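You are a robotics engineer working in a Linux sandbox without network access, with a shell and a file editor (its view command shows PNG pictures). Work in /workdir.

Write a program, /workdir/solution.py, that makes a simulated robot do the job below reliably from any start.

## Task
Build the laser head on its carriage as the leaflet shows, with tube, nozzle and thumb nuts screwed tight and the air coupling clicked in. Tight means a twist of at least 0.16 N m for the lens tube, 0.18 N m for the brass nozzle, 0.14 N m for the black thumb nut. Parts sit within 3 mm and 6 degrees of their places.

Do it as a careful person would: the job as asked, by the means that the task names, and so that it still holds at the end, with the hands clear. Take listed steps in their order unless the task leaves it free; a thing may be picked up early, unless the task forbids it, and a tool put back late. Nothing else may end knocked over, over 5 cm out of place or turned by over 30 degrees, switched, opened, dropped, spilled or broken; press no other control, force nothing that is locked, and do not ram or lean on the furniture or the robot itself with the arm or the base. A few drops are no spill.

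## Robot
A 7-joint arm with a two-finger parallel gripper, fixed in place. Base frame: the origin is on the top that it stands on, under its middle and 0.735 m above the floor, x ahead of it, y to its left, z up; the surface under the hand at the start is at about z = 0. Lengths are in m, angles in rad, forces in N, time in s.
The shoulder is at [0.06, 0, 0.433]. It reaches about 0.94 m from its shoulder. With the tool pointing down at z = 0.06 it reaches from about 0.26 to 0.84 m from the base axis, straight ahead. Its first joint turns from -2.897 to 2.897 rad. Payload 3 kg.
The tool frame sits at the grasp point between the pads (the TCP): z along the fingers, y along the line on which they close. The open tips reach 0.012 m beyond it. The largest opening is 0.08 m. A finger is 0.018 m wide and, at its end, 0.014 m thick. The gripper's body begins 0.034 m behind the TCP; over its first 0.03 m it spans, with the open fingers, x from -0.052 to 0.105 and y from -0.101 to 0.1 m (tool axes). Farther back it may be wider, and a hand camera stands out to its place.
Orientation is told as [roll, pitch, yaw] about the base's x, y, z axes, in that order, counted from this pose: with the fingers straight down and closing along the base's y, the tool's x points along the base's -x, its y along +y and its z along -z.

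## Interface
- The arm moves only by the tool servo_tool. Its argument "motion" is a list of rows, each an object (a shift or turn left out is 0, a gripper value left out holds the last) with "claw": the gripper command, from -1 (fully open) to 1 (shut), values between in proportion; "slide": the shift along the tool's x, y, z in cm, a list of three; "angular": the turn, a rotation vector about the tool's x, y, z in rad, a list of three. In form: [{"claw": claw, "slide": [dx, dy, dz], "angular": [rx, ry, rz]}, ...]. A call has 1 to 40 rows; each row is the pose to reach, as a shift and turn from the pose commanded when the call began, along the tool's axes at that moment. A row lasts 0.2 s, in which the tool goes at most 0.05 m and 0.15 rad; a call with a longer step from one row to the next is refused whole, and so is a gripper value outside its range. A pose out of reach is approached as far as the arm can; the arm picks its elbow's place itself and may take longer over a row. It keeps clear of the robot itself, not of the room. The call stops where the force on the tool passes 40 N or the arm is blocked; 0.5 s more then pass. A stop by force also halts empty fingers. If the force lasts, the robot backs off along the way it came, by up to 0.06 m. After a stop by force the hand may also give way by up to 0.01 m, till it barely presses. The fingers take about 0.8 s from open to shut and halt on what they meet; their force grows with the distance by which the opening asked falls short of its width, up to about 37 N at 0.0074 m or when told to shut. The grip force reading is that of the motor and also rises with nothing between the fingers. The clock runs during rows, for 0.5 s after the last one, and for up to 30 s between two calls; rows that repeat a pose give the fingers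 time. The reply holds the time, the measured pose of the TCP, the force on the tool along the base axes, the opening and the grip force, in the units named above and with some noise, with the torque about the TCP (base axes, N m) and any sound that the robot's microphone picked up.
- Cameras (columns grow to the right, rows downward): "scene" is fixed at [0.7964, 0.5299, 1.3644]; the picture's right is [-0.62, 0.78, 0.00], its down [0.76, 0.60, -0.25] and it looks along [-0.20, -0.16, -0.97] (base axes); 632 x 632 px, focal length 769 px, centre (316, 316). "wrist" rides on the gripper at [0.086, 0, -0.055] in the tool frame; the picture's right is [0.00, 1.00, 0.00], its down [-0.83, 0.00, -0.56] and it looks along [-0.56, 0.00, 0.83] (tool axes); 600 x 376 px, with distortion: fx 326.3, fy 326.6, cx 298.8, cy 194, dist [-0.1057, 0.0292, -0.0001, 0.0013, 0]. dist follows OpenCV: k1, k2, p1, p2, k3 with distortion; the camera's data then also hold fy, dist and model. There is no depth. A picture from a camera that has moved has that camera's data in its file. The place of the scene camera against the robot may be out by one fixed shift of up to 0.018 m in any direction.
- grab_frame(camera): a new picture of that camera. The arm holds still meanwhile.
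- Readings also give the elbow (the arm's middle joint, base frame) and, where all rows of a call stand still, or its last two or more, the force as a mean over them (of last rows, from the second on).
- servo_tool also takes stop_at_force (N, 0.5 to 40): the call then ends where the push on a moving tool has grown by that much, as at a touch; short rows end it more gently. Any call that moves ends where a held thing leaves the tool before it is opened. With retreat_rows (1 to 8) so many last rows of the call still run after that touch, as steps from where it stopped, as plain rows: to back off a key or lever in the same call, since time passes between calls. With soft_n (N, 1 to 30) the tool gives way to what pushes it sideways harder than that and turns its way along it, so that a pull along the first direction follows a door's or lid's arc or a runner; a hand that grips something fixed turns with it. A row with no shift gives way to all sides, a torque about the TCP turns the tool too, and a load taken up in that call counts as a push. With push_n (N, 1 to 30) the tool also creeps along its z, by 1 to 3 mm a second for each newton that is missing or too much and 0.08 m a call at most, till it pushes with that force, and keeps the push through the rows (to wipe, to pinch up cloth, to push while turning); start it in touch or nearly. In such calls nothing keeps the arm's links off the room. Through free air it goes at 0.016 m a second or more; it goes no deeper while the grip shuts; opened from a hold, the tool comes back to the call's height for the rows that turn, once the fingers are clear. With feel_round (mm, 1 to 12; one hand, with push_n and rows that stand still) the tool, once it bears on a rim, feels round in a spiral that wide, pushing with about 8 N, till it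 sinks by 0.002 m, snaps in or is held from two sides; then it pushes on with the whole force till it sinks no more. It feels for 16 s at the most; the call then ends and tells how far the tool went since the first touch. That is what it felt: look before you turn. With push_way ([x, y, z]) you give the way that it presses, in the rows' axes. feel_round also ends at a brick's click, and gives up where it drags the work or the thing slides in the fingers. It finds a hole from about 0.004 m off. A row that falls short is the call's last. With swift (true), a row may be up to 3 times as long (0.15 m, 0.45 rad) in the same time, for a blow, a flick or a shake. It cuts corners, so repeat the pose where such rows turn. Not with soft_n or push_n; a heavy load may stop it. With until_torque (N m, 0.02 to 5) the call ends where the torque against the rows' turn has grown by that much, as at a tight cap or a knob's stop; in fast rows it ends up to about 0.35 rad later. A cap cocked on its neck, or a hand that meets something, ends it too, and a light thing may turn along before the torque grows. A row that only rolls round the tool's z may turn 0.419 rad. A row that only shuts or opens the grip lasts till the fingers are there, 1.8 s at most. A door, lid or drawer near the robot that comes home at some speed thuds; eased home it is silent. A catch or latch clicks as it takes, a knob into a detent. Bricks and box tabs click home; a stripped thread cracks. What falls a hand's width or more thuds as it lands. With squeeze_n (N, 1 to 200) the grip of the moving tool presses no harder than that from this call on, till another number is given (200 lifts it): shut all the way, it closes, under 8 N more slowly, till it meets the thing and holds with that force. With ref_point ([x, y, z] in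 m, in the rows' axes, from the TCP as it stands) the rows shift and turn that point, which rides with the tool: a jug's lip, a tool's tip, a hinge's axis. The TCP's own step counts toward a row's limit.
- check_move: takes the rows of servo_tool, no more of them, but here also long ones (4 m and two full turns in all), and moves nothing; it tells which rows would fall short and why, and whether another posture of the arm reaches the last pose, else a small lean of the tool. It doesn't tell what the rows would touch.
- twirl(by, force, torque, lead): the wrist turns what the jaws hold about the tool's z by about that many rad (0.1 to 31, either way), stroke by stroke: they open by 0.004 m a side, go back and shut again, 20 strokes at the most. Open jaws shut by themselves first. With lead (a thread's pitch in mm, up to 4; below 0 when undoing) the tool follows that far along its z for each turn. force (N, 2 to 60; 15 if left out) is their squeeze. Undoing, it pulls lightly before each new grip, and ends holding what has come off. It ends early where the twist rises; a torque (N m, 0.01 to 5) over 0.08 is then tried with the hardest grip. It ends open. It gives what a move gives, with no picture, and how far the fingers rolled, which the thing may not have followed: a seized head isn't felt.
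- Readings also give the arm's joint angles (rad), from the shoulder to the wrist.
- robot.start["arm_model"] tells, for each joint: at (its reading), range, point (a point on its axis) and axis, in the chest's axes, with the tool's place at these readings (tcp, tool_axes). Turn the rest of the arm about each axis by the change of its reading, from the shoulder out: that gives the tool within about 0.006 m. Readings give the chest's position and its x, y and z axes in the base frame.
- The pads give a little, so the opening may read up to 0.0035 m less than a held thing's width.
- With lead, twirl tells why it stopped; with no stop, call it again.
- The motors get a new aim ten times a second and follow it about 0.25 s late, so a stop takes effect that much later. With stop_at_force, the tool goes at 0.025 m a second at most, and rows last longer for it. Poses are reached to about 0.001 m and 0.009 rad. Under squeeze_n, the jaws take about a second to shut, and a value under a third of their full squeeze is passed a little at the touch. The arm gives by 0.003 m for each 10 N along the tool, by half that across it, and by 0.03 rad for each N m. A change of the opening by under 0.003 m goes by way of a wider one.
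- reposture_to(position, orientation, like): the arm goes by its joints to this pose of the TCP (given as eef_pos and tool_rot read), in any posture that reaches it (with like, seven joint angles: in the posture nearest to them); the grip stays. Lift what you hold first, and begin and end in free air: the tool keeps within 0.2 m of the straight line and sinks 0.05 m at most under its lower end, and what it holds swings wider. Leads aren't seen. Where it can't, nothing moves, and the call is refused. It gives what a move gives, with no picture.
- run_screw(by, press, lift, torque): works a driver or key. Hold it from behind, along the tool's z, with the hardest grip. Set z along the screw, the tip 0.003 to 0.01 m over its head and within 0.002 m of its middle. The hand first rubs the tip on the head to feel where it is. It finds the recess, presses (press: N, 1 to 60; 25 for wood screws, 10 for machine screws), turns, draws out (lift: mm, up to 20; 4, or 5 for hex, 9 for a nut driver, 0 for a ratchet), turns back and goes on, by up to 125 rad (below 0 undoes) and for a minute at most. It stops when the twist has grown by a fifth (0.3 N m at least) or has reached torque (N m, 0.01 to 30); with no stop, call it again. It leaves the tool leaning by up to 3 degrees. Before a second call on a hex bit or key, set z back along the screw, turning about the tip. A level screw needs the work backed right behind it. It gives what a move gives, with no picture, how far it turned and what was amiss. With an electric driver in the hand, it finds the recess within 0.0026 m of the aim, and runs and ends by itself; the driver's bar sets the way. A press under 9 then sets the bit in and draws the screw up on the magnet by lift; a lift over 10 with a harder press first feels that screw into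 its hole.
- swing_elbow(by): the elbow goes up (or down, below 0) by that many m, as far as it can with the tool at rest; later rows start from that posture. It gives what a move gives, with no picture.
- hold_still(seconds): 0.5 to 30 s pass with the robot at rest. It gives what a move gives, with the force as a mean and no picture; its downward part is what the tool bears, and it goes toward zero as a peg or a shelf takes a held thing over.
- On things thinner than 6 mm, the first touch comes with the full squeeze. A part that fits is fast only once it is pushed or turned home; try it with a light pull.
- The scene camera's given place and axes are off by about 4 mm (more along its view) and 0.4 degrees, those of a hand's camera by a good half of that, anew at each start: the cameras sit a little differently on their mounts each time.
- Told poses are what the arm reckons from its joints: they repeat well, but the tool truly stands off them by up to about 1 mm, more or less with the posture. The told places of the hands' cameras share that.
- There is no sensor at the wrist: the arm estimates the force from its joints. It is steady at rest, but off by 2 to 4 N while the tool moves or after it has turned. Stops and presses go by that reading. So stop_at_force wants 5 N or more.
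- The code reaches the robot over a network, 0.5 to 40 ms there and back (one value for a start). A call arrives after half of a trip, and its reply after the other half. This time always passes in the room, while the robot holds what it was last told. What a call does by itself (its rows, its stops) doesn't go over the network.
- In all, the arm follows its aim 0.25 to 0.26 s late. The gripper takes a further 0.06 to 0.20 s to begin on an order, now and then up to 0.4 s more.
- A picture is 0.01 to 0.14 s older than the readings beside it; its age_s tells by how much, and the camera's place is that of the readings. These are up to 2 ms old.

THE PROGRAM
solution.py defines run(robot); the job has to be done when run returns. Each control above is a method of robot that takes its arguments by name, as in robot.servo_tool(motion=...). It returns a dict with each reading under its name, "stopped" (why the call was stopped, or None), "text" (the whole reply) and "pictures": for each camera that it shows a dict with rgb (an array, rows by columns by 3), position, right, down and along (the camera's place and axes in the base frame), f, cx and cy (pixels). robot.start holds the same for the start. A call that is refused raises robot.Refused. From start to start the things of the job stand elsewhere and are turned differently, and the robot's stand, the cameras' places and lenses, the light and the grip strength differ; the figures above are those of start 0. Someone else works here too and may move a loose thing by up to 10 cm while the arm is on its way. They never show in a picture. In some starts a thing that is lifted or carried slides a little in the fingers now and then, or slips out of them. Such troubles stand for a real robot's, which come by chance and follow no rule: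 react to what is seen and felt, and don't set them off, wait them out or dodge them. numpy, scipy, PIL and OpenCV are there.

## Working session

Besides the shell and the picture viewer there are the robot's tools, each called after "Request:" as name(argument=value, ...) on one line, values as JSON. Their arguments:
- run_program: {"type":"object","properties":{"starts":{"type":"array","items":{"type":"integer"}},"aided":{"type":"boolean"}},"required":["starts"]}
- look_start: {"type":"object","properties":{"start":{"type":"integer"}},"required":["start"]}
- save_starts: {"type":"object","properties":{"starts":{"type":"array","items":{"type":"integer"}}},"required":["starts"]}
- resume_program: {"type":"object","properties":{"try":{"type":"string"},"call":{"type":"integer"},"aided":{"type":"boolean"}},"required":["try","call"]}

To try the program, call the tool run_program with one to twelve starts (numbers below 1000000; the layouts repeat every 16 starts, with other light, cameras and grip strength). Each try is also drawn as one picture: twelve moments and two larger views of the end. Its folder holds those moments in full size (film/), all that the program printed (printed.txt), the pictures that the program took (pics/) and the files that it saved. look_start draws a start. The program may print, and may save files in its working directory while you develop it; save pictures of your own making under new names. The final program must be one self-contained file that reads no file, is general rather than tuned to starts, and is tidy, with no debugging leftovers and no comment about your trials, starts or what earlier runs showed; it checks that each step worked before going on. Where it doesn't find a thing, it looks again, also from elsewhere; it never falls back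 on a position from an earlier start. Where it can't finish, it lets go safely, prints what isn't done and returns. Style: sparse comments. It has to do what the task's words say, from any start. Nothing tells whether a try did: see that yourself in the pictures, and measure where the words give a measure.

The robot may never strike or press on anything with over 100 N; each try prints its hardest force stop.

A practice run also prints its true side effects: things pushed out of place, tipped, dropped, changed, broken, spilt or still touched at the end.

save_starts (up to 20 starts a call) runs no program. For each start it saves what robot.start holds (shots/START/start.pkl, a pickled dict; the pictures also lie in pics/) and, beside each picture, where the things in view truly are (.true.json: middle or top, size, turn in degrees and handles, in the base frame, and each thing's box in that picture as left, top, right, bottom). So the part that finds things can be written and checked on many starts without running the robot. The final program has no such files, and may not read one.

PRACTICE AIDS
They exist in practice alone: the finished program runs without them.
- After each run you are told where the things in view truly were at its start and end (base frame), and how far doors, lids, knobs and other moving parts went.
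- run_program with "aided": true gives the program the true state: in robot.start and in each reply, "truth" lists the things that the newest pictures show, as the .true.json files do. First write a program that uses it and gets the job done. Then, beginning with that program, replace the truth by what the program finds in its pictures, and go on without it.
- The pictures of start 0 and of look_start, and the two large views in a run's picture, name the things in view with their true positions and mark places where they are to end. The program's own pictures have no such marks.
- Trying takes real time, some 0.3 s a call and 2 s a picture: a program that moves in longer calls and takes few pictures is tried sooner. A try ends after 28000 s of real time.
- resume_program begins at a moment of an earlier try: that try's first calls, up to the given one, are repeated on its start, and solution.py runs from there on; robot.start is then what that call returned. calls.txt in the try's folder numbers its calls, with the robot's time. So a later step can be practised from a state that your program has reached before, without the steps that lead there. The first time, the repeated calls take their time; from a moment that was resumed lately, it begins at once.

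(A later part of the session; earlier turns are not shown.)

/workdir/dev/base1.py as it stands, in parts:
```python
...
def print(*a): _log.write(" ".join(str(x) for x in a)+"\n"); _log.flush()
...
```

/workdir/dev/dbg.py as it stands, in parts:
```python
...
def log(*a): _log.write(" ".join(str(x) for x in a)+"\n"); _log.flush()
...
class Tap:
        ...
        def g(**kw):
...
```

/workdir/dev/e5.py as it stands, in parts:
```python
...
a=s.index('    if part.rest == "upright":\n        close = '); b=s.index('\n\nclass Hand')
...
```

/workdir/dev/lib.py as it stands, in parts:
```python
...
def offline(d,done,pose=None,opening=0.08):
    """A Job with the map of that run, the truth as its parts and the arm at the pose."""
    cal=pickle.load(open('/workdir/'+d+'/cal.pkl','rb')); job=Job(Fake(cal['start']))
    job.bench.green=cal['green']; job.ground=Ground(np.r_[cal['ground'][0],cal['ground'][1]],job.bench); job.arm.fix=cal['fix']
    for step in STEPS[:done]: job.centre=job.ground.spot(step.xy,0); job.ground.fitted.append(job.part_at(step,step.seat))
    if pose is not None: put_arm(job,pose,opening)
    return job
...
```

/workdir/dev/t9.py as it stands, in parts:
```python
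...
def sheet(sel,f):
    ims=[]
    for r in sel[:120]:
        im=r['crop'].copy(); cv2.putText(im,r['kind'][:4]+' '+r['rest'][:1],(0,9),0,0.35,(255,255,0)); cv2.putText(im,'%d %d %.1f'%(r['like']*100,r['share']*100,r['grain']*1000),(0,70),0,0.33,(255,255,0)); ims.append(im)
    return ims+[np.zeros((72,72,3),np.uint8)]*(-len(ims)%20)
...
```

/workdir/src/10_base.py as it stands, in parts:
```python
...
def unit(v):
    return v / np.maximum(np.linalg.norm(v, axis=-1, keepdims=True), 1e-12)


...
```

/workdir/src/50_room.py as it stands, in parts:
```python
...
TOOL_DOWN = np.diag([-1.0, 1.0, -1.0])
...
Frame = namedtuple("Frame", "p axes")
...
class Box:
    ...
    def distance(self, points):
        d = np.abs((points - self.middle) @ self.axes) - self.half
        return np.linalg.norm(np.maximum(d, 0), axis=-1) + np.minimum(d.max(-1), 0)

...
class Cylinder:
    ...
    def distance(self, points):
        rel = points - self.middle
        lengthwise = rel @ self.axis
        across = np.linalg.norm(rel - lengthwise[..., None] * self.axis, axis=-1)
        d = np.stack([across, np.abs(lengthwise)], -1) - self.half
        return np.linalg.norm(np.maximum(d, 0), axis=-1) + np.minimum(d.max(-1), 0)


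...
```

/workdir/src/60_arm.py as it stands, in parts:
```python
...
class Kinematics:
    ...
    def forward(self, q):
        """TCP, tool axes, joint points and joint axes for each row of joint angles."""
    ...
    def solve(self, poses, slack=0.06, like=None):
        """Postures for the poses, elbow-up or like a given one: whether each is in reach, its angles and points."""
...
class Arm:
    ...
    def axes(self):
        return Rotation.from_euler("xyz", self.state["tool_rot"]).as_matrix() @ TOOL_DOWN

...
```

```bash
cd /workdir/dev; grep -h leant ../runs/021_start25/log.txt ../runs/025_start54/log.txt | cut -c1-250; cat > t49.py <<'E'
from lib import *
import re
for d in ('021_start25','025_start54','039_start1001'):
    job=offline('runs/'+d,0); g=job.ground; kin=job.arm.kin
    for line in open('/workdir/runs/'+d+'/log.txt'):
        if 'leant' not in line: continue
        L=[eval(x) for x in re.findall(r'\[[-0-9., e]+\]',line)[:4]]
        p,r,q=L[0],L[1],L[3]
        fr=Frame(np.array(p),Rotation.from_euler('xyz',r).as_matrix()@TOOL_DOWN)
        q0=[np.arctan2(p[1],p[0]-0.06)]+q if len(q)==6 else q
        ok,qq,pts=kin.solve([fr],0.0,[q0]); _,_,pts,axes=kin.forward(qq)
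        print(d,line[:8],qq.round(2),'wrist',((pts[0,4]-g.origin)@g.frame).round(3),'j6 axis',(axes[0,5]@g.frame).round(2),'fore',(unit(pts[0,3]-pts[0,4])@g.frame).round(2),'sheet %.3f'%g.sheet.distance(pts[0,4]))
print(kin.points,kin.axes,kin.zero)
E
python t49.py
```

```text
  #52 servo 10 {'stop_at_force': 8} 134.2 [0.3352, -0.0727, 0.0378] [0.0, -0.616, 0.84] F [1.5, 0.5, 2.6] o 0.0281 0.1 q [0.6, 0.2, 2.6, 2.0, 0.6, -3.4] ['the forearm leant on something, up to 20 N', 'stops so far: 1', 'stopped in row 6: the arm was 
  #53 servo 1  134.9 [0.3352, -0.0727, 0.0378] [0.002, -0.616, 0.84] F [1.5, 0.6, 2.7] o 0.0281 0.2 q [0.6, 0.2, 2.6, 2.0, 0.6, -3.4] ['the forearm leant on something, up to 7 N', 'stops so far: 1']
  #54 servo 1  135.6 [0.3233, -0.0855, 0.062] [0.002, -0.616, 0.84] F [0.6, -2.9, 0.2] o 0.0281 0.1 q [0.5, 0.2, 2.7, 1.9, 0.6, -3.3] ['the forearm leant on something, up to 7 N', 'stops so far: 1']
  #522 servo 6  1424.9 [0.3796, -0.2425, 0.0515] [-0.002, 0.901, -0.159] F [-3.3, 1.4, -0.3] o 0.0279 0.0 q [0.8, -0.0, 2.0, -0.3, 1.2, -0.1] ['the wrist leant on something, up to 9 N', 'stops so far: 6, the hardest at 52 N']
021_start25   #52 se [[-0.67  0.61  0.19  2.65  2.01  0.55 -3.4 ]] wrist [0.342 0.249 0.256] j6 axis [ 0.16  0.98 -0.15] fore [ 0.13 -0.07  0.99] sheet 0.113
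021_start25   #53 se [[-0.67  0.61  0.19  2.65  2.    0.55 -3.4 ]] wrist [0.342 0.249 0.256] j6 axis [ 0.15  0.98 -0.15] fore [ 0.13 -0.07  0.99] sheet 0.113
021_start25   #54 se [[-0.72  0.51  0.19  2.72  1.91  0.55 -3.32]] wrist [0.359 0.243 0.281] j6 axis [ 0.09  0.99 -0.11] fore [ 0.12 -0.11  0.99] sheet 0.135
025_start54   #522 s [[-0.53  0.84  0.    1.97 -0.31  1.22 -0.12]] wrist [0.261 0.207 0.248] j6 axis [-0.85 -0.52 -0.1 ] fore [ 0.14 -0.5   0.85] sheet 0.130
039_start1001   #64 se [[-0.58  0.53  0.09  2.68  1.69  0.57 -3.26]] wrist [0.349 0.252 0.276] j6 axis [-0.16  0.98 -0.07] fore [ 0.09 -0.13  0.99] sheet 0.121
[[0.0599 0.     0.4329]
 [0.0599 0.     0.4329]
 [0.0612 0.0062 0.7489]
 [0.0777 0.087  0.7472]
 [0.1399 0.3918 0.5075]
 [0.1399 0.3918 0.5075]
 [0.1575 0.478  0.4004]] [[ 0.      0.      1.    ]
 [-0.9784  0.2068  0.    ]
 [ 0.0041  0.0195  0.9998]
 [-0.9798  0.2001  0.0001]
 [ 0.1292  0.6331 -0.7632]
 [-0.9798  0.2     0.0001]
 [-0.0002 -0.0008 -1.    ]] [ 1.362   0.0199  0.0068  2.4192 -0.0002  0.7034  1.3683]
```

```bash
cd /workdir; ls runs/039_start1001/film runs/038_start1001/film | head -30; python - <<'E'
import cv2,glob,numpy as np
f=sorted(glob.glob('/workdir/runs/038_start1001/film/*scene*'))or sorted(glob.glob('/workdir/runs/038_start1001/film/*'))
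g=sorted(glob.glob('/workdir/runs/038_start1002/film/*'))
ims=[cv2.imread(x) for x in (f[1],f[4])]
cv2.imwrite('/workdir/v/a.png',np.hstack(ims))
E
```

```text
runs/038_start1001/film:
00_0s.png
01_32s.png
02_59s.png
03_98s.png
04_125s.png
05_162s.png
06_214s.png
07_282s.png
08_355s.png
09_475s.png
10_598s.png
11_720s.png

runs/039_start1001/film:
00_0s.png
01_24s.png
02_43s.png
03_62s.png
04_81s.png
05_100s.png
06_113s.png
07_140s.png
08_170s.png
09_206s.png
10_246s.png
11_275s.png
```

View /workdir/v/a.png

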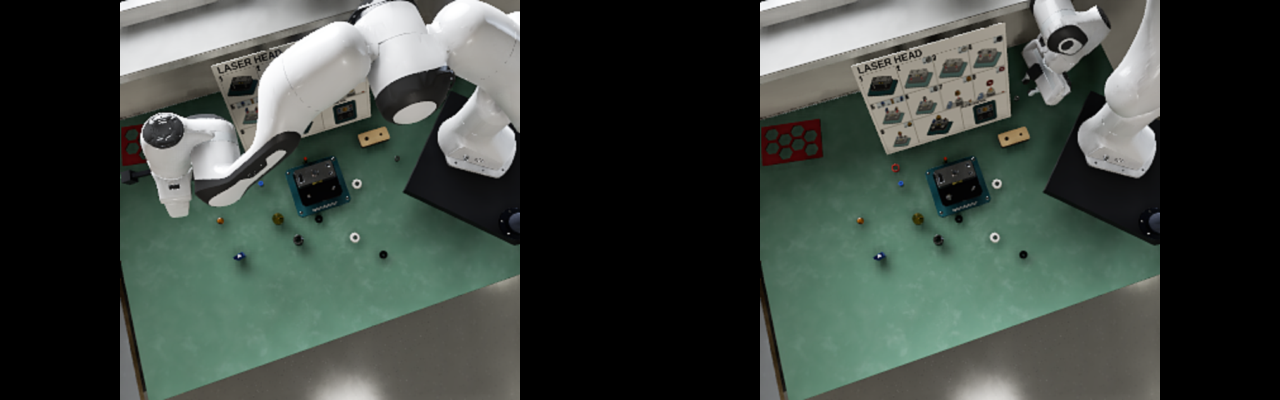

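```bash
cd /workdir; cat > solution.py <<'E'
import cv2
def show(robot,tag,r):
    g=robot.grab_frame(camera="wrist")
    cv2.imwrite(tag+'.png',g['pictures']['wrist']['rgb'][...,::-1])
    print(tag,r['eef_pos'],r['tool_rot'],r['force'],r['opening'],r['grasp_force'],r['stopped'],[(t['centre'],t['tilt']) for t in g['truth'] if 'wheel' in t['name'] and t['centre'][0]<0.3])
def run(robot):
    show(robot,'a',robot.start)
    for o in (0.066,0.054,0.044,0.036):
        show(robot,'o%d'%(o*1000),robot.servo_tool(motion=[{'claw':1-o/0.04}],squeeze_n=30))
    show(robot,'b',robot.servo_tool(motion=[{'claw':1}],squeeze_n=5))
    show(robot,'c',robot.servo_tool(motion=[{'claw':1}],squeeze_n=15))
    show(robot,'d',robot.servo_tool(motion=[{'claw':1}],squeeze_n=30))
E
```

```text
(no output)
```

Request:
resume_program(try="038_start1004", call=92, aided=true)

```text
start 1004: the program ran to its end; ended at 190 s after 15 calls; force stops 0; side effects: none; picture: runs/040_start1004/film.png
truly, at the start (base frame, m): blue mirror slide middle [0.677, 0.273, 0.018], turned -9.0 degrees; red dot pointer middle [0.401, 0.072, 0.017], turned 113.0 degrees; mounted lens middle [0.592, 0.161, 0.008], turned -19.0 degrees; red seal ring middle [0.721, 0.131, 0.004], turned -68.0 degrees; steel spacer middle [0.576, 0.243, 0.005], turned -168.0 degrees; white guide wheel middle [0.164, 0.054, 0.006], turned 85.0 degrees; steel spacer middle [0.563, 0.29, 0.005], turned 179.0 degrees; white guide wheel middle [0.398, 0.291, 0.006], turned 72.0 degrees; air coupling middle [0.249, 0.195, 0.015], turned 87.0 degrees; lens tube middle [0.462, 0.066, 0.018], turned 100.0 degrees; brass nozzle middle [0.364, 0.206, 0.021], turned 102.0 degrees; black thumb nut middle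 [0.204, 0.253, 0.007], turned -6.0 degrees; black thumb nut middle [0.366, 0.133, 0.007], turned -17.0 degrees; drilled block middle [0.26, 0.09, 0.008], turned 180.0 degrees; leaflet middle [0.477, -0.091, 0.133], turned 174.0 degrees
truly, at the end (base frame, m): blue mirror slide middle [0.677, 0.273, 0.018], turned -9.0 degrees; red dot pointer middle [0.401, 0.072, 0.017], turned 113.0 degrees; mounted lens middle [0.592, 0.161, 0.008], turned -19.0 degrees; red seal ring middle [0.721, 0.131, 0.004], turned -68.0 degrees; white guide wheel middle [0.071, 0.087, 0.006], turned 86.0 degrees; steel spacer middle [0.442, 0.22, 0.039], turned 175.0 degrees; white guide wheel middle [0.518, 0.22, 0.05], turned 56.0 degrees; air coupling middle [0.249, 0.195, 0.015], turned 87.0 degrees; lens tube middle [0.462, 0.066, 0.018], turned 100.0 degrees; brass nozzle middle [0.364, 0.206, 0.021], turned 102.0 degrees; black thumb nut middle [0.204, 0.253, 0.007], turned -6.0 degrees; black thumb nut middle [0.366, 0.133, 0.007], turned -17.0 degrees; drilled block middle [0.26, 0.09, 0.008], turned 180.0 degrees; leaflet middle [0.477, -0.091, 0.133], turned 174.0 degrees
a [0.1739, 0.0732, 0.0166] [0.005, -0.605, 2.876] [1.1, 2.4, -0.3] 0.08 0.1 None [([0.071, 0.087, 0.006], 0)]
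o66 [0.1739, 0.0732, 0.0165] [0.005, -0.605, 2.876] [1.4, 3.0, -0.6] 0.0661 0.1 None [([0.071, 0.087, 0.006], 0)]
o54 [0.1739, 0.0732, 0.0165] [0.005, -0.605, 2.876] [0.6, 2.8, -0.8] 0.0539 0.1 None [([0.071, 0.087, 0.006], 0)]
o44 [0.1739, 0.0732, 0.0164] [0.005, -0.605, 2.876] [1.2, 2.8, -1.0] 0.0441 0.0 None [([0.071, 0.087, 0.006], 0)]
o36 [0.1739, 0.0732, 0.0164] [0.005, -0.605, 2.876] [1.2, 2.4, -1.1] 0.036 0.2 None [([0.071, 0.087, 0.006], 0)]
b [0.1739, 0.0732, 0.0162] [0.005, -0.605, 2.876] [0.9, 2.1, -0.6] 0.0 23.9 None [([0.071, 0.087, 0.006], 0)]
c [0.1739, 0.0732, 0.0162] [0.005, -0.605, 2.876] [0.4, 2.0, -0.9] 0.0 23.9 None [([0.071, 0.087, 0.006], 0)]
d [0.1739, 0.0732, 0.0162] [0.005, -0.605, 2.876] [0.7, 1.9, -0.9] 0.0 24.3 None [([0.071, 0.087, 0.006], 0)]
```

```bash
cd /workdir; cat > solution.py <<'E'
import cv2
def show(robot,tag,r):
    g=robot.grab_frame(camera="wrist")
    print(tag,r['time'],r['eef_pos'],r['force'],r['stopped'],[(t['centre'],t['yaw']) for t in g['truth'] if 'wheel' in t['name'] and t['centre'][0]<0.3])
def run(robot):
    show(robot,'a',robot.start)
    show(robot,'wait',robot.hold_still(seconds=4))
    for k in range(7):
        show(robot,'s%d'%k,robot.servo_tool(motion=[{'slide':[0,0,0.4]},{'slide':[0,0,0.75]}],stop_at_force=8))
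E
```

```text
(no output)
```

Request:
resume_program(try="038_start1004", call=90, aided=true)

```text
start 1004: the program ran to its end; ended at 186 s after 17 calls; force stops 0; side effects: none; picture: runs/041_start1004/film.png
truly, at the start (base frame, m): blue mirror slide middle [0.677, 0.273, 0.018], turned -9.0 degrees; red dot pointer middle [0.401, 0.072, 0.017], turned 113.0 degrees; mounted lens middle [0.592, 0.161, 0.008], turned -19.0 degrees; red seal ring middle [0.721, 0.131, 0.004], turned -68.0 degrees; steel spacer middle [0.576, 0.243, 0.005], turned -168.0 degrees; white guide wheel middle [0.164, 0.054, 0.006], turned 85.0 degrees; steel spacer middle [0.563, 0.29, 0.005], turned 179.0 degrees; white guide wheel middle [0.398, 0.291, 0.006], turned 72.0 degrees; air coupling middle [0.249, 0.195, 0.015], turned 87.0 degrees; lens tube middle [0.462, 0.066, 0.018], turned 100.0 degrees; brass nozzle middle [0.364, 0.206, 0.021], turned 102.0 degrees; black thumb nut middle [0.204, 0.253, 0.007], turned -6.0 degrees; black thumb nut middle [0.366, 0.133, 0.007], turned -17.0 degrees; drilled block middle [0.26, 0.09, 0.008], turned 180.0 degrees; leaflet middle [0.477, -0.091, 0.133], turned 174.0 degrees
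truly, at the end (base frame, m): blue mirror slide middle [0.677, 0.273, 0.018], turned -9.0 degrees; red dot pointer middle [0.401, 0.072, 0.017], turned 113.0 degrees; mounted lens middle [0.592, 0.161, 0.008], turned -19.0 degrees; red seal ring middle [0.721, 0.131, 0.004], turned -68.0 degrees; white guide wheel middle [0.07, 0.086, 0.006], turned 84.0 degrees; steel spacer middle [0.442, 0.22, 0.039], turned 175.0 degrees; white guide wheel middle [0.518, 0.22, 0.05], turned 56.0 degrees; air coupling middle [0.249, 0.195, 0.015], turned 87.0 degrees; lens tube middle [0.462, 0.066, 0.018], turned 100.0 degrees; brass nozzle middle [0.364, 0.206, 0.021], turned 102.0 degrees; black thumb nut middle [0.204, 0.253, 0.007], turned -6.0 degrees; black thumb nut middle [0.366, 0.133, 0.007], turned -17.0 degrees; drilled block middle [0.26, 0.09, 0.008], turned 180.0 degrees; leaflet middle [0.477, -0.091, 0.133], turned 174.0 degrees
a 175.2 [0.2037, 0.0644, 0.0617] [2.2, 3.4, 1.3] None [([0.164, 0.054, 0.006], 85.0)]
wait 179.7 [0.2037, 0.0643, 0.0617] [1.9, 3.4, 1.4] None [([0.164, 0.054, 0.006], 85.0)]
s0 180.6 [0.1994, 0.0654, 0.0554] [-0.1, -1.4, -1.4] None [([0.127, 0.067, 0.006], 85.0)]
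s1 181.6 [0.1955, 0.0666, 0.0495] [-1.7, 1.0, 1.9] None [([0.07, 0.086, 0.006], 84.0)]
s2 182.5 [0.1917, 0.0674, 0.0431] [1.0, -0.7, -1.8] None [([0.07, 0.086, 0.006], 84.0)]
s3 183.4 [0.1871, 0.0691, 0.0371] [-2.8, -1.3, 0.3] None [([0.07, 0.086, 0.006], 84.0)]
s4 184.3 [0.1833, 0.07, 0.0307] [3.8, 2.1, 0.4] None [([0.07, 0.086, 0.006], 84.0)]
s5 185.2 [0.1788, 0.071, 0.0246] [-0.8, -1.7, 0.2] None [([0.07, 0.086, 0.006], 84.0)]
s6 186.2 [0.1748, 0.0719, 0.0187] [-1.1, -0.1, 0.1] None [([0.07, 0.086, 0.006], 84.0)]
```

```bash
cd /workdir; ls src dev bak | head -120; wc -l src/*.py; cat dev/build.sh; cat src/60_arm.py
```

```text
bak:
clean_0005.py
src_0005
src_0830
src_0930
src_1200
src_1630
src_1830
src_2030
src_2215

dev:
ba0.py
base0.py
base1.py
build.sh
cam.py
car.pkl
cfg.py
cfg2.py
cl.sh
collect.py
dbg.py
det.pkl
droptest.py
e1.py
e2.py
e3.py
e4.py
e5.py
e6.py
e7.py
e8.py
e9.py
ed.py
ev.py
evall.py
evnear.py
evr.py
evv.py
exp.py
geo.py
geo_t.py
layouts.pkl
laytest.py
lib.py
main.py
mc.py
mknear.py
mkstate.py
near.pkl
sheet.py
state.py
sum.sh
t1.py
t10.py
t11.py
t12.py
t13.py
t14.py
t15.py
t16.py
t17.py
t18.py
t19.py
t2.py
t20.py
t21.py
t22.py
t23.py
t24.py
t25.py
t26.py
t27.py
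t28.py
t29.py
t3.py
t30.py
t31.py
t32.py
t33.py
t34.py
t35.py
t36.py
t37.py
t38.py
t39.py
t4.py
t40.py
t41.py
t42.py
t43.py
t44.py
t45.py
t46.py
t47.py
t48.py
t49.py
t5.py
t6.py
t7.py
t8.py
t9.py
t_car.py

src:
10_base.py
20_view.py
30_carriage.py
40_parts.py
45_find.py
50_room.py
60_arm.py
70_cell.py
80_hand.py
90_job.py
   88 src/10_base.py
  148 src/20_view.py
  132 src/30_carriage.py
   96 src/40_parts.py
  268 src/45_find.py
  151 src/50_room.py
  165 src/60_arm.py
  377 src/70_cell.py
  378 src/80_hand.py
  210 src/90_job.py
 2013 total
#!/bin/bash
# build.sh [extra files]: concatenates src into solution.py
cd /workdir; cat src/[0-9]*.py "$@" > solution.py; python3 -m py_compile solution.py && wc -l solution.py

# ---------------------------------------------------------------- the arm

class Trouble(Exception):
    """A step did not work."""


class Kinematics:
    def __init__(self, start):
        model = start["arm_model"]
        origin, frame = np.array(start["chest position"]), np.array(start["chest axes"]).T
        self.zero, self.limits = np.array(model["at"]), np.array(model["range"])
        self.points = origin + np.array(model["point"]) @ frame.T
        self.axes = unit(np.array(model["axis"]) @ frame.T)
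        self.tcp = origin + frame @ np.array(model["tcp"])
        self.tool = Rotation.from_euler("xyz", start["tool_rot"]).as_matrix() @ TOOL_DOWN
        self.shoulder, self.middle = self.points[0], -self.limits[6].mean()

    def forward(self, q):
        """TCP, tool axes, joint points and joint axes for each row of joint angles."""
        frame, shift = np.tile(np.eye(3), (len(q), 1, 1)), np.zeros((len(q), 3))
        points, axes = [], []
        for k in range(7):
            points.append(shift + frame @ self.points[k])
            axes.append(frame @ self.axes[k])
            frame = frame @ Rotation.from_rotvec(np.outer(q[:, k] - self.zero[k], self.axes[k])).as_matrix()
            shift = points[-1] - frame @ self.points[k]
        return shift + frame @ self.tcp, frame @ self.tool, np.stack(points, 1), np.stack(axes, 1)

    def azimuth(self, p):
        return bearing(p - self.shoulder)

    def twist(self, pose):
        """The tool's yaw against the arm's direction, as the last joint has to give it."""
        return self.middle + wrap(pose.yaw - self.azimuth(pose.p) - self.middle)

    def strain(self, pose):
        """Grows from 0 as the last joint nears its stops."""
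        return 8 * max(0.0, abs(self.twist(pose) - self.middle) - 2.5)

    def solve(self, poses, slack=0.06, like=None):
        """Postures for the poses, elbow-up or like a given one: whether each is in reach, its angles and points."""
        goal, goal_axes = np.array([pose.p for pose in poses]), np.array([pose.axes for pose in poses])
        q = [[self.azimuth(pose.p), 0.6, 0, 2.0, 0, 0.6, -self.twist(pose)] for pose in poses] if like is None else like
        low, high = self.limits[:, 0] + slack, self.limits[:, 1] - slack
        low[3] = 0.6
        for _ in range(40):
            q = np.clip(q, low, high)
            tcp, tool, points, axes = self.forward(q)
            miss = np.c_[goal - tcp, 0.3 * Rotation.from_matrix(goal_axes @ tool.transpose(0, 2, 1)).as_rotvec()]
            if np.abs(miss).max() < 2e-4:
                break
            slope = np.concatenate([np.cross(axes, tcp[:, None] - points), 0.3 * axes], 2)
            mobility = np.tile([1, 1, 0.15, 1, 1, 1, 1], (len(q), 1))
            for _ in range(2):
                free = slope * mobility[..., None]
                square = free.transpose(0, 2, 1) @ free + 1e-5 * np.eye(6)
                step = (free @ np.linalg.solve(square, miss[..., None]))[..., 0] * mobility
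                mobility = mobility * ~((q <= low) & (step < 0) | (q >= high) & (step > 0))
            q = q + step / np.maximum(1, np.abs(step).max(1, keepdims=True) / 0.3)
        return np.abs(miss).max(1) < 8e-4, q, points

    @staticmethod
    def link_gap(points, solids):
        """The distance of the forearm and wrist from the solids and from the bench."""
        elbow, wrist, flange = points[:, 3], points[:, 4], points[:, 6]
        least = np.full(len(points), 0.1)
        balls = [(wrist, 0.085), (flange, 0.06)] + [(wrist + t * (elbow - wrist), 0.075) for t in (0.25, 0.5, 0.75)]
        for middle, radius in balls:
            least = np.minimum(least, middle[:, 2] - radius)
            for solid in solids:
                least = np.minimum(least, solid.distance(middle) - radius)
        return least


class Arm:
    """Moves the tool and keeps track of the pose that it was last told."""

    def __init__(self, robot):
        self.robot, self.state = robot, robot.start
        self.kin = Kinematics(robot.start)
        self.fix = np.zeros(6)
        self.resync()

    @property
    def tcp(self):
        return np.array(self.state["eef_pos"], float)

    @property
    def axes(self):
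        return Rotation.from_euler("xyz", self.state["tool_rot"]).as_matrix() @ TOOL_DOWN

    @property
    def opening(self):
        return float(self.state["opening"])

    @property
    def pose(self):
        """The told pose, without any roll."""
        level = self.aim_axes @ TOOL_DOWN
        yaw = bearing(level[:, 1]) - np.pi / 2
        tilt = float(np.arctan2(-level[2, 0], level[2, 2]))
        return Pose(self.aim, yaw, tilt if abs(tilt) > 0.03 else 0.0)

    def effort(self, pose):
        return 0.3 * abs(self.kin.twist(pose) - self.kin.twist(self.pose)) + self.kin.strain(pose)

    def resync(self):
        self.aim, self.aim_axes = self.tcp, self.axes

    def call(self, name, **arguments):
        try:
            self.state = getattr(self.robot, name)(**arguments)
        except self.robot.Refused as refusal:
            raise Trouble(f"{name} was refused ({refusal})") from refusal
        return self.state

    def arrived(self, goal):
        if self.state["stopped"] or "out of reach" in self.state["text"] or np.linalg.norm(self.tcp - goal.p) > 0.008:
            self.resync()
            return False
        self.aim, self.aim_axes = goal.p.copy(), goal.axes
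        return True

    def move(self, goal, pace=0.03, **options):
        """Goes straight to the goal, so far in each row; True if it got there."""
        poses = between(self.pose, goal, pace)
        for first in range(0, len(poses), 40):
            some = poses[first:first + 40]
            rows = [{"slide": ((pose.p - self.aim) @ self.aim_axes * 100).tolist(),
                     "angular": Rotation.from_matrix(self.aim_axes.T @ pose.axes).as_rotvec().tolist()}
                    for pose in some]
            self.call("servo_tool", motion=rows, **options)
            if not self.arrived(some[-1]):
                return False
        return True

    def swing(self, goal, posture, halvings=2):
        """Goes to the goal by the joints, which all turn evenly, in halves if need be; True if it got there."""
        orientation = Rotation.from_matrix(goal.axes @ TOOL_DOWN).as_euler("xyz")
        try:
            self.call("reposture_to", position=goal.p.tolist(), orientation=orientation.tolist(), like=posture.tolist())
        except Trouble:
            halfway = (posture + self.state["joint angles"]) / 2
            tcp, axes, _, _ = self.kin.forward(halfway[None])
            legs = ((Frame(tcp[0], axes[0]), halfway), (goal, posture))
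            return halvings > 0 and all(self.swing(*leg, halvings - 1) for leg in legs)
        return self.arrived(goal)

    def feel(self, goal, force=5.0, pace=0.002):
        """Goes slowly toward the goal; True if it touched something on the way."""
        return not self.move(goal, pace, stop_at_force=force)

    def press(self, force, rows, **options):
        self.call("servo_tool", motion=[{}] * rows, push_n=force, **options)
        self.resync()
        return self.state["text"]

    def jaws(self, opening, **options):
        self.call("servo_tool", motion=[{"claw": float(np.clip(1 - opening / 0.04, -1, 1))}], **options)

    def look(self):
        picture = self.robot.grab_frame(camera="wrist")["pictures"]["wrist"]
        return View(picture, self.fix, (self.tcp, self.axes, self.opening))
```

```bash
cd /workdir; cat src/70_cell.py
```

```text
# ---------------------------------------------------------------- what stands where, and the ways between

CAMERA_AT, CAMERA_WAY = np.array([0.086, 0, -0.055]), np.array([-0.56, 0, 0.83])
ROBOT_STAND = Box(np.zeros(3), np.eye(3), (-0.25, -0.129, 0.071), (0.148, 0.21, 0.099))
ROBOT_TRUNK = [Cylinder(np.array([0.06, 0, 0.1]), 0.094, 0.045), Cylinder(np.array([0.06, 0, 0.145]), 0.104, 0.36),
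               Cylinder(np.array([0.02, 0.04, 0]), 0.116, 0.07)]
ROBOT_CORE = Box(np.zeros(3), np.eye(3), (-0.12, -0.08, 0.1), (0.13, 0.08, 0.5))
PLATFORMS = [((-0.058, 0, 0), (0.058, 0.052, 0.06)), ((-0.064, -0.056, 0), (0.064, 0.058, 0.034)),
             ((0.173, 0.074, 0), (0.269, 0.118, 0.016)), ((-0.085, -0.0795, 0), (0.085, 0.0795, 0.008))]
WALL = ((-2, 0.365, -1), (2, 1, 1.5))
OVER_PARTS = 0.05
NO_LOAD = np.zeros((0, 3))
JOINT_REACH = np.array([0.7, 0.5, 0.3, 0.3, 0.15, 0.2, 0.1])
Stop = namedtuple("Stop", "pose posture")


def cheapest_path(cost, true_cost, patience):
    """The nodes from the first to the last, or None; an edge's cost is a guess until a path has needed it."""
    tried = np.zeros(cost.shape, bool)
    while True:
        if tried.sum() >= patience:
            cost[~tried] = np.inf
        totals, before = csgraph.dijkstra(cost, indices=0, return_predecessors=True)
        if np.isinf(totals[-1]):
            return None
        path = [len(cost) - 1]
        while path[0]:
            path.insert(0, before[path[0]])
        untried = [edge for edge in zip(path, path[1:]) if not tried[edge]]
        if not untried:
            return path
        for edge in untried:
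            cost[edge], tried[edge] = true_cost(*edge), True


class Ground:
    """The fixed things: the carriage, the drilled block beside it and the leaflet behind it."""

    def __init__(self, pose, bench):
        self.origin, self.yaw, self.frame = at_height(pose, 0), pose[3], turn_z(pose[3])
        self.platforms = [Box(self.origin, self.frame, low, high) for low, high in PLATFORMS]
        self.posts = [Cylinder(self.spot(BOSS, 0), 0.011, 0.068)]
        self.posts += [Cylinder(self.spot(stud, 0), 0.005, STUD_TOP) for stud in STUDS]
        self.fitted = []
        self.find_leaflet(bench)

    def find_leaflet(self, bench):
        foot, frame, score = bench.find_leaflet(self.origin, self.frame)
        leaning, half = frame @ turn((-LEAFLET_LEAN, 0, 0)), LEAFLET_WIDTH / 2 + 0.008
        self.leaflet_known = score > 0.75
        self.sheet = Box(foot, leaning, (-half, 0, -0.01), (half, 0.1, LEAFLET_LENGTH))
        doubt = Box(foot, leaning, (-half - 0.15, 0, -0.01), (half + 0.15, 0.1, LEAFLET_LENGTH))
        self.tall = [self.sheet if self.leaflet_known else doubt, Box(self.origin, self.frame, *WALL)]

    def spot(self, xy, z):
        return self.origin + self.frame @ (xy[0], xy[1], z)

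    def solids(self):
        fitted = [part.solid() for part in self.fitted]
        return [ROBOT_STAND] + ROBOT_TRUNK + self.tall + self.platforms + self.posts + fitted

    def hidden(self, points, eye):
        return np.any([box.hides(points, eye) for box in self.platforms + [ROBOT_STAND, ROBOT_CORE, self.sheet]], 0)

    def level(self, point):
        """The height of the surface under the point."""
        tops = [2 * box.half[2] for box in self.platforms if box.distance(at_height(point, 0.004)) < 0]
        return max(tops, default=0.0)

    def land(self, eye, way, height):
        """Where a line of sight first comes to that height over a surface."""
        for top in [2 * box.half[2] for box in self.platforms] + [0.0]:
            point = eye + way * (top + height - eye[2]) / min(way[2], -1e-6)
            if self.level(point) >= top:
                break
        return point

    def may_hold(self, point, fallen):
        """Whether a loose part can be there."""
        x, y, _ = (point - self.origin) @ self.frame
        if abs(x) > 0.63 or not -0.45 < y < WALL[0][1] or np.hypot(*point[:2]) > 0.98 or self.sheet.distance(point) < 0:
            return False
        if not fallen:
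            return self.level(point) < 0.01
        return all(solid.distance(point) > 0.003 for solid in self.posts + [part.solid() for part in self.fitted])


class Cell:
    """The robot at its bench: it finds things and gets about."""

    def __init__(self, robot):
        self.robot, self.arm, self.bench = robot, Arm(robot), Bench()
        self.ground, self.sightings, self.fallen = None, [], False
        self.load, self.barred = NO_LOAD, []

    @property
    def parts(self):
        """The loose parts, the surest first; of two readings of one thing, the better backed."""
        parts = []
        for part in sorted(self.sightings, key=lambda part: -part.votes):
            if part.votes > 0.12 and not any(collide(part, other) or collide(other, part) for other in parts):
                parts.append(part)
        return parts

    def forget(self, part):
        self.sightings = [other for other in self.sightings if not (collide(part, other) or collide(other, part))]

    def note(self, view):
        """Brings the map up to date with the view; returns the parts that it shows."""
        found = find_parts(view, self.ground, self.fallen, self.parts)
        green, fresh, kept = greenness(view), list(found), []
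        for part in found:
            part.votes = part.trust - 0.55
        for old in self.sightings:
            same = [part for part in fresh if (part.kind, part.rest) == (old.kind, old.rest)
                    and np.linalg.norm(part.middle - old.middle) < 0.004 + 3 * max(part.grain, old.grain)]
            if same:
                same[0].follow(old)
                if same[0].trust > old.trust - 0.2:
                    continue
                fresh.remove(same[0])
            elif view.pixel_size(old.middle) < 1.3 * MM and old.shown(view, self.ground.hidden) > 0.9:
                bare = sample(green, view.project(old.outline(view.eye, 0.85))[None]).mean() > 0.9
                old.votes -= 2.0 if bare else 0.3
            kept.append(old)
        self.sightings = [part for part in kept + fresh if part.votes > 0]
        return found

    def solids(self, without=None):
        return self.ground.solids() + [part.solid() for part in self.parts if not (without and collide(part, without))]

    def room(self, poses, opening, without=None, load=None):
        """For each pose the least distance of the hand and its load from the things around."""
        solids = self.solids(without)
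        low = np.vstack([finger_points(opening), self.load if load is None else load])
        body = carried(poses, HAND_BODY)
        return np.minimum(np.minimum(gap(body, solids), body[..., 2].min(1)), gap(carried(poses, low), solids))

    def reachable(self, *stages, slack=0.06):
        """For each pose of the first stage whether the arm can take it and go on to those of the others."""
        kin, good, postures = self.arm.kin, True, None
        for poses in stages:
            in_reach, postures, points = kin.solve(poses, slack, postures)
            good = good & in_reach & (np.abs(postures[:, 2]) < 0.7) & (kin.link_gap(points, self.ground.tall) > 0.004)
        return good

    def stops(self, poses, like=None):
        """Those of the poses that the arm can take with its elbow up, each with its posture."""
        kin = self.arm.kin
        if not poses:
            return []
        good, postures, points = kin.solve(poses, 0.01, None if like is None else [like] * len(poses))
        good &= np.abs(postures[:, 2]) < max(0.7, 0 if like is None else abs(like[2]) + 0.1)
        return list(compress(map(Stop, poses, postures), good & (kin.link_gap(points, self.ground.tall) > 0)))

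    def lifts(self, stop):
        """Stops over the loose parts that lie straight above this one, or straight behind its leaning tool."""
        pose = stop.pose
        lowest = carried([pose], np.vstack([FINGER, self.load]))[..., 2].min()
        rises = np.unique(np.maximum(np.array([OVER_PARTS, 0.065, 0.085, 0.11, 0.15, 0.22, 0.32]) - lowest, 0))
        ways = [UP, pose.axes[:, 2] / pose.axes[2, 2]][:2 if pose.tilt else 1]
        lifts = self.stops([pose.shifted(rise * way) for rise in rises if rise for way in ways], stop.posture)
        return lifts if rises[0] else [stop] + lifts

    def detours(self, start, goal, count):
        """Random stops round the start, the goal and the open bench before the carriage."""
        kin, random, poses = self.arm.kin, np.random.default_rng(count), []
        hub = kin.shoulder + 0.5 * heading(kin.azimuth(self.ground.spot((0, -0.12), 0)))
        for near in cycle((start, goal)):
            p = near.p + random.random() ** 2 * (hub - near.p) + random.normal(0, 0.05, 3)
            yaw = kin.azimuth(p) + kin.twist(near) + random.normal(0, 0.6)
            tilt = near.tilt * random.uniform(0, 1.1) + random.normal(0, 0.1)
            poses.append(Pose(at_height(p, 0.08 + 0.34 * random.random() ** 1.5), yaw, tilt))
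            if len(poses) == count:
                return self.stops(list(compress(poses, self.room(poses, 0.08) > 0.008)))

    def swing_room(self, a, b, opening):
        """The least room on the way from one posture to another, all joints turning evenly."""
        kin = self.arm.kin
        tcp, axes, points, _ = kin.forward(np.linspace(a, b, 2 + int(np.abs(b - a) @ JOINT_REACH / 0.02)))
        frames = list(map(Frame, tcp, axes))
        low = carried(frames, np.vstack([FINGER, self.load]))[..., 2].min() < OVER_PARTS - 0.005
        sinks = tcp[:, 2].min() < tcp[[0, -1], 2].min() - 0.04
        strays = np.linalg.norm(tcp - np.linspace(tcp[0], tcp[-1], len(tcp)), axis=1).max() > 0.18
        if low or sinks or strays or kin.link_gap(points, self.ground.tall).min() < 0:
            return -1.0
        return -1.0 if self.room(frames[::6], opening).min() < 0 else self.room(frames, opening).min()

    def route(self, goal, opening):
        """The stops of a short, roomy way: straight to the first, by the joints to the last, straight to the goal."""
        arm = self.arm
        first = Stop(arm.pose, np.array(arm.state["joint angles"]))
        last = Stop(goal, arm.kin.solve([goal], 0.02)[1][0])

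        def allowed(some):
            return [stop for stop in some if stop is first or not any(map(stop.pose.like, self.barred))]

        def crowding(room):
            return 60 * np.maximum(0.014 - room, 0)

        def true_cost(i, j):
            if i == 0 or j == len(stops) - 1:
                end, other, width = (first, stops[j], arm.opening) if i == 0 else (last, stops[i], opening)
                rooms = self.room([end.pose] + between(end.pose, other.pose, 0.015), width)
                room, least = rooms.min(), min(rooms[0], 0.002) - 0.001
                return lengths[i, j] + crowding(room) - crowding(rooms[0]) if room > least else np.inf
            room = self.swing_room(stops[i].posture, stops[j].posture, opening)
            return lengths[i, j] + crowding(room) if room > min(0.005, *free[[i, j]]) - 0.001 else np.inf

        outs, ins = allowed(self.lifts(first)), allowed(self.lifts(last))
        for count, patience in ((0, 40), (200, 300), (800, 600)) if outs and ins else ():
            stops = [first] + outs + (allowed(self.detours(first.pose, goal, count)) if count else []) + ins + [last]
            postures, free = np.array([s.posture for s in stops]), self.room([s.pose for s in stops], opening)
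            lengths = np.abs(postures[:, None] - postures) @ JOINT_REACH + 0.05
            guess = np.full(lengths.shape, np.inf)
            guess[1:-1, 1:-1] = (1.3 * lengths + count / 100 * lengths ** 2
                                 + crowding(np.minimum(free[:, None], free)))[1:-1, 1:-1]
            guess[0, 1:1 + len(outs)] = lengths[0, 1:1 + len(outs)]
            guess[-1 - len(ins):-1, -1] = lengths[-1 - len(ins):-1, -1]
            if path := cheapest_path(guess, true_cost, patience):
                return [stops[k] for k in path[1:-1]]
        raise Trouble("there is no clear way")

    def travel(self, goal, opening=None):
        """Goes to the goal through free air and sets the fingers on the way; a stop that fails is not used again."""
        arm = self.arm

        def straight(pose):
            return np.linalg.norm(pose.p - arm.aim) < 0.0005 or arm.move(pose)

        for _ in range(4):
            stops = self.route(goal, opening or arm.opening)
            missed = None if straight(stops[0].pose) else stops[0]
            if not missed and opening and abs(opening - arm.opening) > 0.002:
                arm.jaws(opening)
            missed = missed or next((stop for stop in stops[1:] if not arm.swing(*stop)), None)
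            if not missed and straight(goal):
                return
            if not missed or arm.state["stopped"]:
                break
            self.barred.append(missed.pose)
        raise Trouble(f"a move ended early ({arm.state['stopped'] or 'out of reach'})")

    def in_sight(self, eyes, points, without=None):
        lines = points[..., None, :] + np.linspace(0.06, 1, 40)[:, None] * (eyes - points)[:, None]
        return gap(lines, self.solids(without)) > 0

    def outlook(self, point, distance, without=None, avoid=()):
        """A near pose from which the hand's camera sees the point, from another side than the avoided eyes."""
        arm, options = self.arm, []
        for tilt in (0.3, 0.0, -0.3, 0.55, -0.6):
            for yaw in arm.kin.azimuth(point) + np.radians(np.arange(-105, 200, 15)):
                axes = Pose(point, yaw, tilt).axes
                for far, aside in ((1.0, 0.0), (1.3, 0.0), (1.3, 0.3), (1.3, -0.3)):
                    eye = point - far * distance * axes @ turn((0, -aside, 0)) @ CAMERA_WAY
                    pose = Pose(eye - axes @ CAMERA_AT, yaw, tilt)
                    cost = arm.effort(pose) + 2 * abs(tilt - 0.2) + 3 * (far - 1) + 2 * abs(aside)
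                    cost += sum(20 * max(0, unit(eye - point) @ unit(other - point) - 0.8) for other in avoid)
                    if pose.p[2] > OVER_PARTS + 0.015:
                        options.append((cost, pose, eye))
        options.sort(key=lambda option: option[0])
        for first in range(0, len(options), 50):
            _, poses, eyes = zip(*options[first:first + 50])
            good = self.reachable(poses, slack=0.12) & (self.room(poses, 0.08) > 0.015)
            good &= self.in_sight(np.array(eyes), point + 0.004 * UP, without)
            if good.any():
                return poses[good.argmax()]
        return None

    def look_from(self, pose):
        """The view from that pose, or None if the hand cannot be brought there."""
        try:
            self.travel(pose, 0.08)
        except Trouble:
            return None
        return self.arm.look()

    def look_at(self, point, distance, without=None, avoid=()):
        pose = self.outlook(point, distance, without, avoid)
        return pose and self.look_from(pose)

    def sweep(self, near, distance, views):
        """Views of the bench that the given ones do not show well, the nearest places first."""
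        ground, views = self.ground, list(views)
        x, y = np.meshgrid(np.arange(-0.51, 0.52, 0.03), np.arange(-0.42, 0.31, 0.03))
        cells = ground.origin + np.stack([x, y, 0 * x + 0.01], -1) @ ground.frame.T
        reach = np.linalg.norm((cells - self.arm.kin.shoulder)[..., :2], axis=-1)
        unseen = (reach < 0.88) & (gap(cells[..., None, :], ground.tall + ground.platforms[:3]) > 0.008)
        unseen &= ROBOT_STAND.distance(cells + 0.075 * UP) > 0
        weight = np.exp(-np.linalg.norm(cells - near, axis=-1) / 0.15)
        while True:
            for view in views:
                sharp = view.pixel_size(cells) < distance / 230
                unseen &= ~(sharp & view.shows(view.project(cells), 25) & ~ground.hidden(cells, view.eye))
            if not unseen.any():
                return
            worth = ndimage.gaussian_filter(unseen * weight, 8 * distance) * unseen
            target = np.unravel_index(worth.argmax(), worth.shape)
            unseen &= np.linalg.norm(cells - cells[target], axis=-1) > 0.045
            view = self.look_at(cells[target], distance)
            views = [view] if view else []
            yield from views

    def find_carriage(self):
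        """Finds the carriage roughly; the arm gives way and looks itself if the fixed camera does not show it."""
        arm, scene = self.arm, View(self.robot.start["pictures"]["scene"])
        pose, share = guess_carriage(scene)
        self.bench.add(scene)
        goals = [Pose(at_height(arm.kin.shoulder + 0.33 * heading(a), 0.42), a, 0.1) for a in np.arange(-1.2, 1.5, 0.6)]
        goals.sort(key=lambda goal: -self.bench.at(circle(goal.p, 0.15, 24)[0]).mean())
        for goal in goals[:3]:
            if share > 0.6:
                break
            arm.move(arm.pose.at(at_height(arm.tcp, goal.p[2])))
            arm.swing(goal, arm.kin.solve([goal])[1][0])
            scene = View(self.robot.grab_frame(camera="scene")["pictures"]["scene"])
            self.bench.add(scene)
            pose, share = max((guess_carriage(scene), guess_carriage(arm.look()), (pose, share)), key=lambda g: g[1])
        if share < 0.5:
            raise Trouble("the carriage was not found")
        self.ground = Ground(pose, self.bench)
        return scene

    def leave_wall(self):
        """Brings a hand that is near the wall or the leaflet forward, over the leaflet's top."""
        arm = self.arm
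        if gap(carried([arm.pose], HAND_BODY), self.ground.tall)[0] < 0.06:
            height = max(arm.tcp[2], LEAFLET_LENGTH + 0.04)
            for place in (arm.tcp, self.ground.origin):
                arm.move(arm.pose.at(at_height(place, height)))

    def calibrate(self, scene):
        """Measures the carriage from all round, and with it the error of the hand's camera."""
        arm, views, corners = self.arm, [], []
        pose = rough = np.r_[self.ground.origin, self.ground.yaw]
        twists = [-90, 0, 90, 180][::1 if arm.kin.twist(arm.pose) < np.pi / 4 else -1]
        for count, twist in enumerate(twists + [135, 45, -45]):
            if len(views) == 4:
                break
            yaw = arm.kin.azimuth(pose[:3]) + np.radians(twist)
            eye = (0.21 if count else 0.25) * CAMERA_WAY + (0, 0.055 * (-1) ** count, 0)
            goal = Pose(at_height(pose, 0.035) - Pose(pose[:3], yaw).axes @ (eye + CAMERA_AT), yaw)
            view = self.room([goal], 0.08)[0] > 0.02 and self.look_from(goal)
            if not view:
                continue
            seen, share = lock_on_carriage(view, pose, 2 if views else 3)
            if share > 0.55:
                views.append(view)
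                corners.append(view.project(carriage_corners(seen)))
                pose, arm.fix = reconcile(views, corners, pose, arm.fix)
        x, shares = fit_carriage(views, pose, (0.01, 0.01, 0.0001, 0.03), (3, 2, 2, 2), arm.fix, CAMERA_SPREAD)
        if len(views) < 3 or min(shares) < 0.5:
            raise Trouble("the carriage was not seen clearly")
        pose, arm.fix = x[:4], x[4:]
        seen, _ = fit_carriage([scene], rough, (0.01, 0.01, 0.008, 0.02), (4, 3, 2, 2))
        scene.correct(np.r_[scene.told_axes @ (pose[:3] - seen[:3]), 0, 0, 0])
        self.bench = Bench()
        for view in views + [scene]:
            self.bench.add(view)
        self.ground = Ground(pose, self.bench)
        return views

    def survey(self, kinds):
        """Measures the fixed things and maps the parts."""
        scene = self.find_carriage()
        self.leave_wall()
        views = self.calibrate(scene)
        for view in views:
            self.note(view)
        for view in self.sweep(self.ground.origin, 0.3, views):
            self.bench.add(view)
            self.ground.find_leaflet(self.bench)
            self.note(view)
            sure = [part.kind for part in self.parts if part.votes > 0.3]
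            if self.ground.leaflet_known and all(sure.count(kind) >= kinds.count(kind) for kind in kinds):
                break
```

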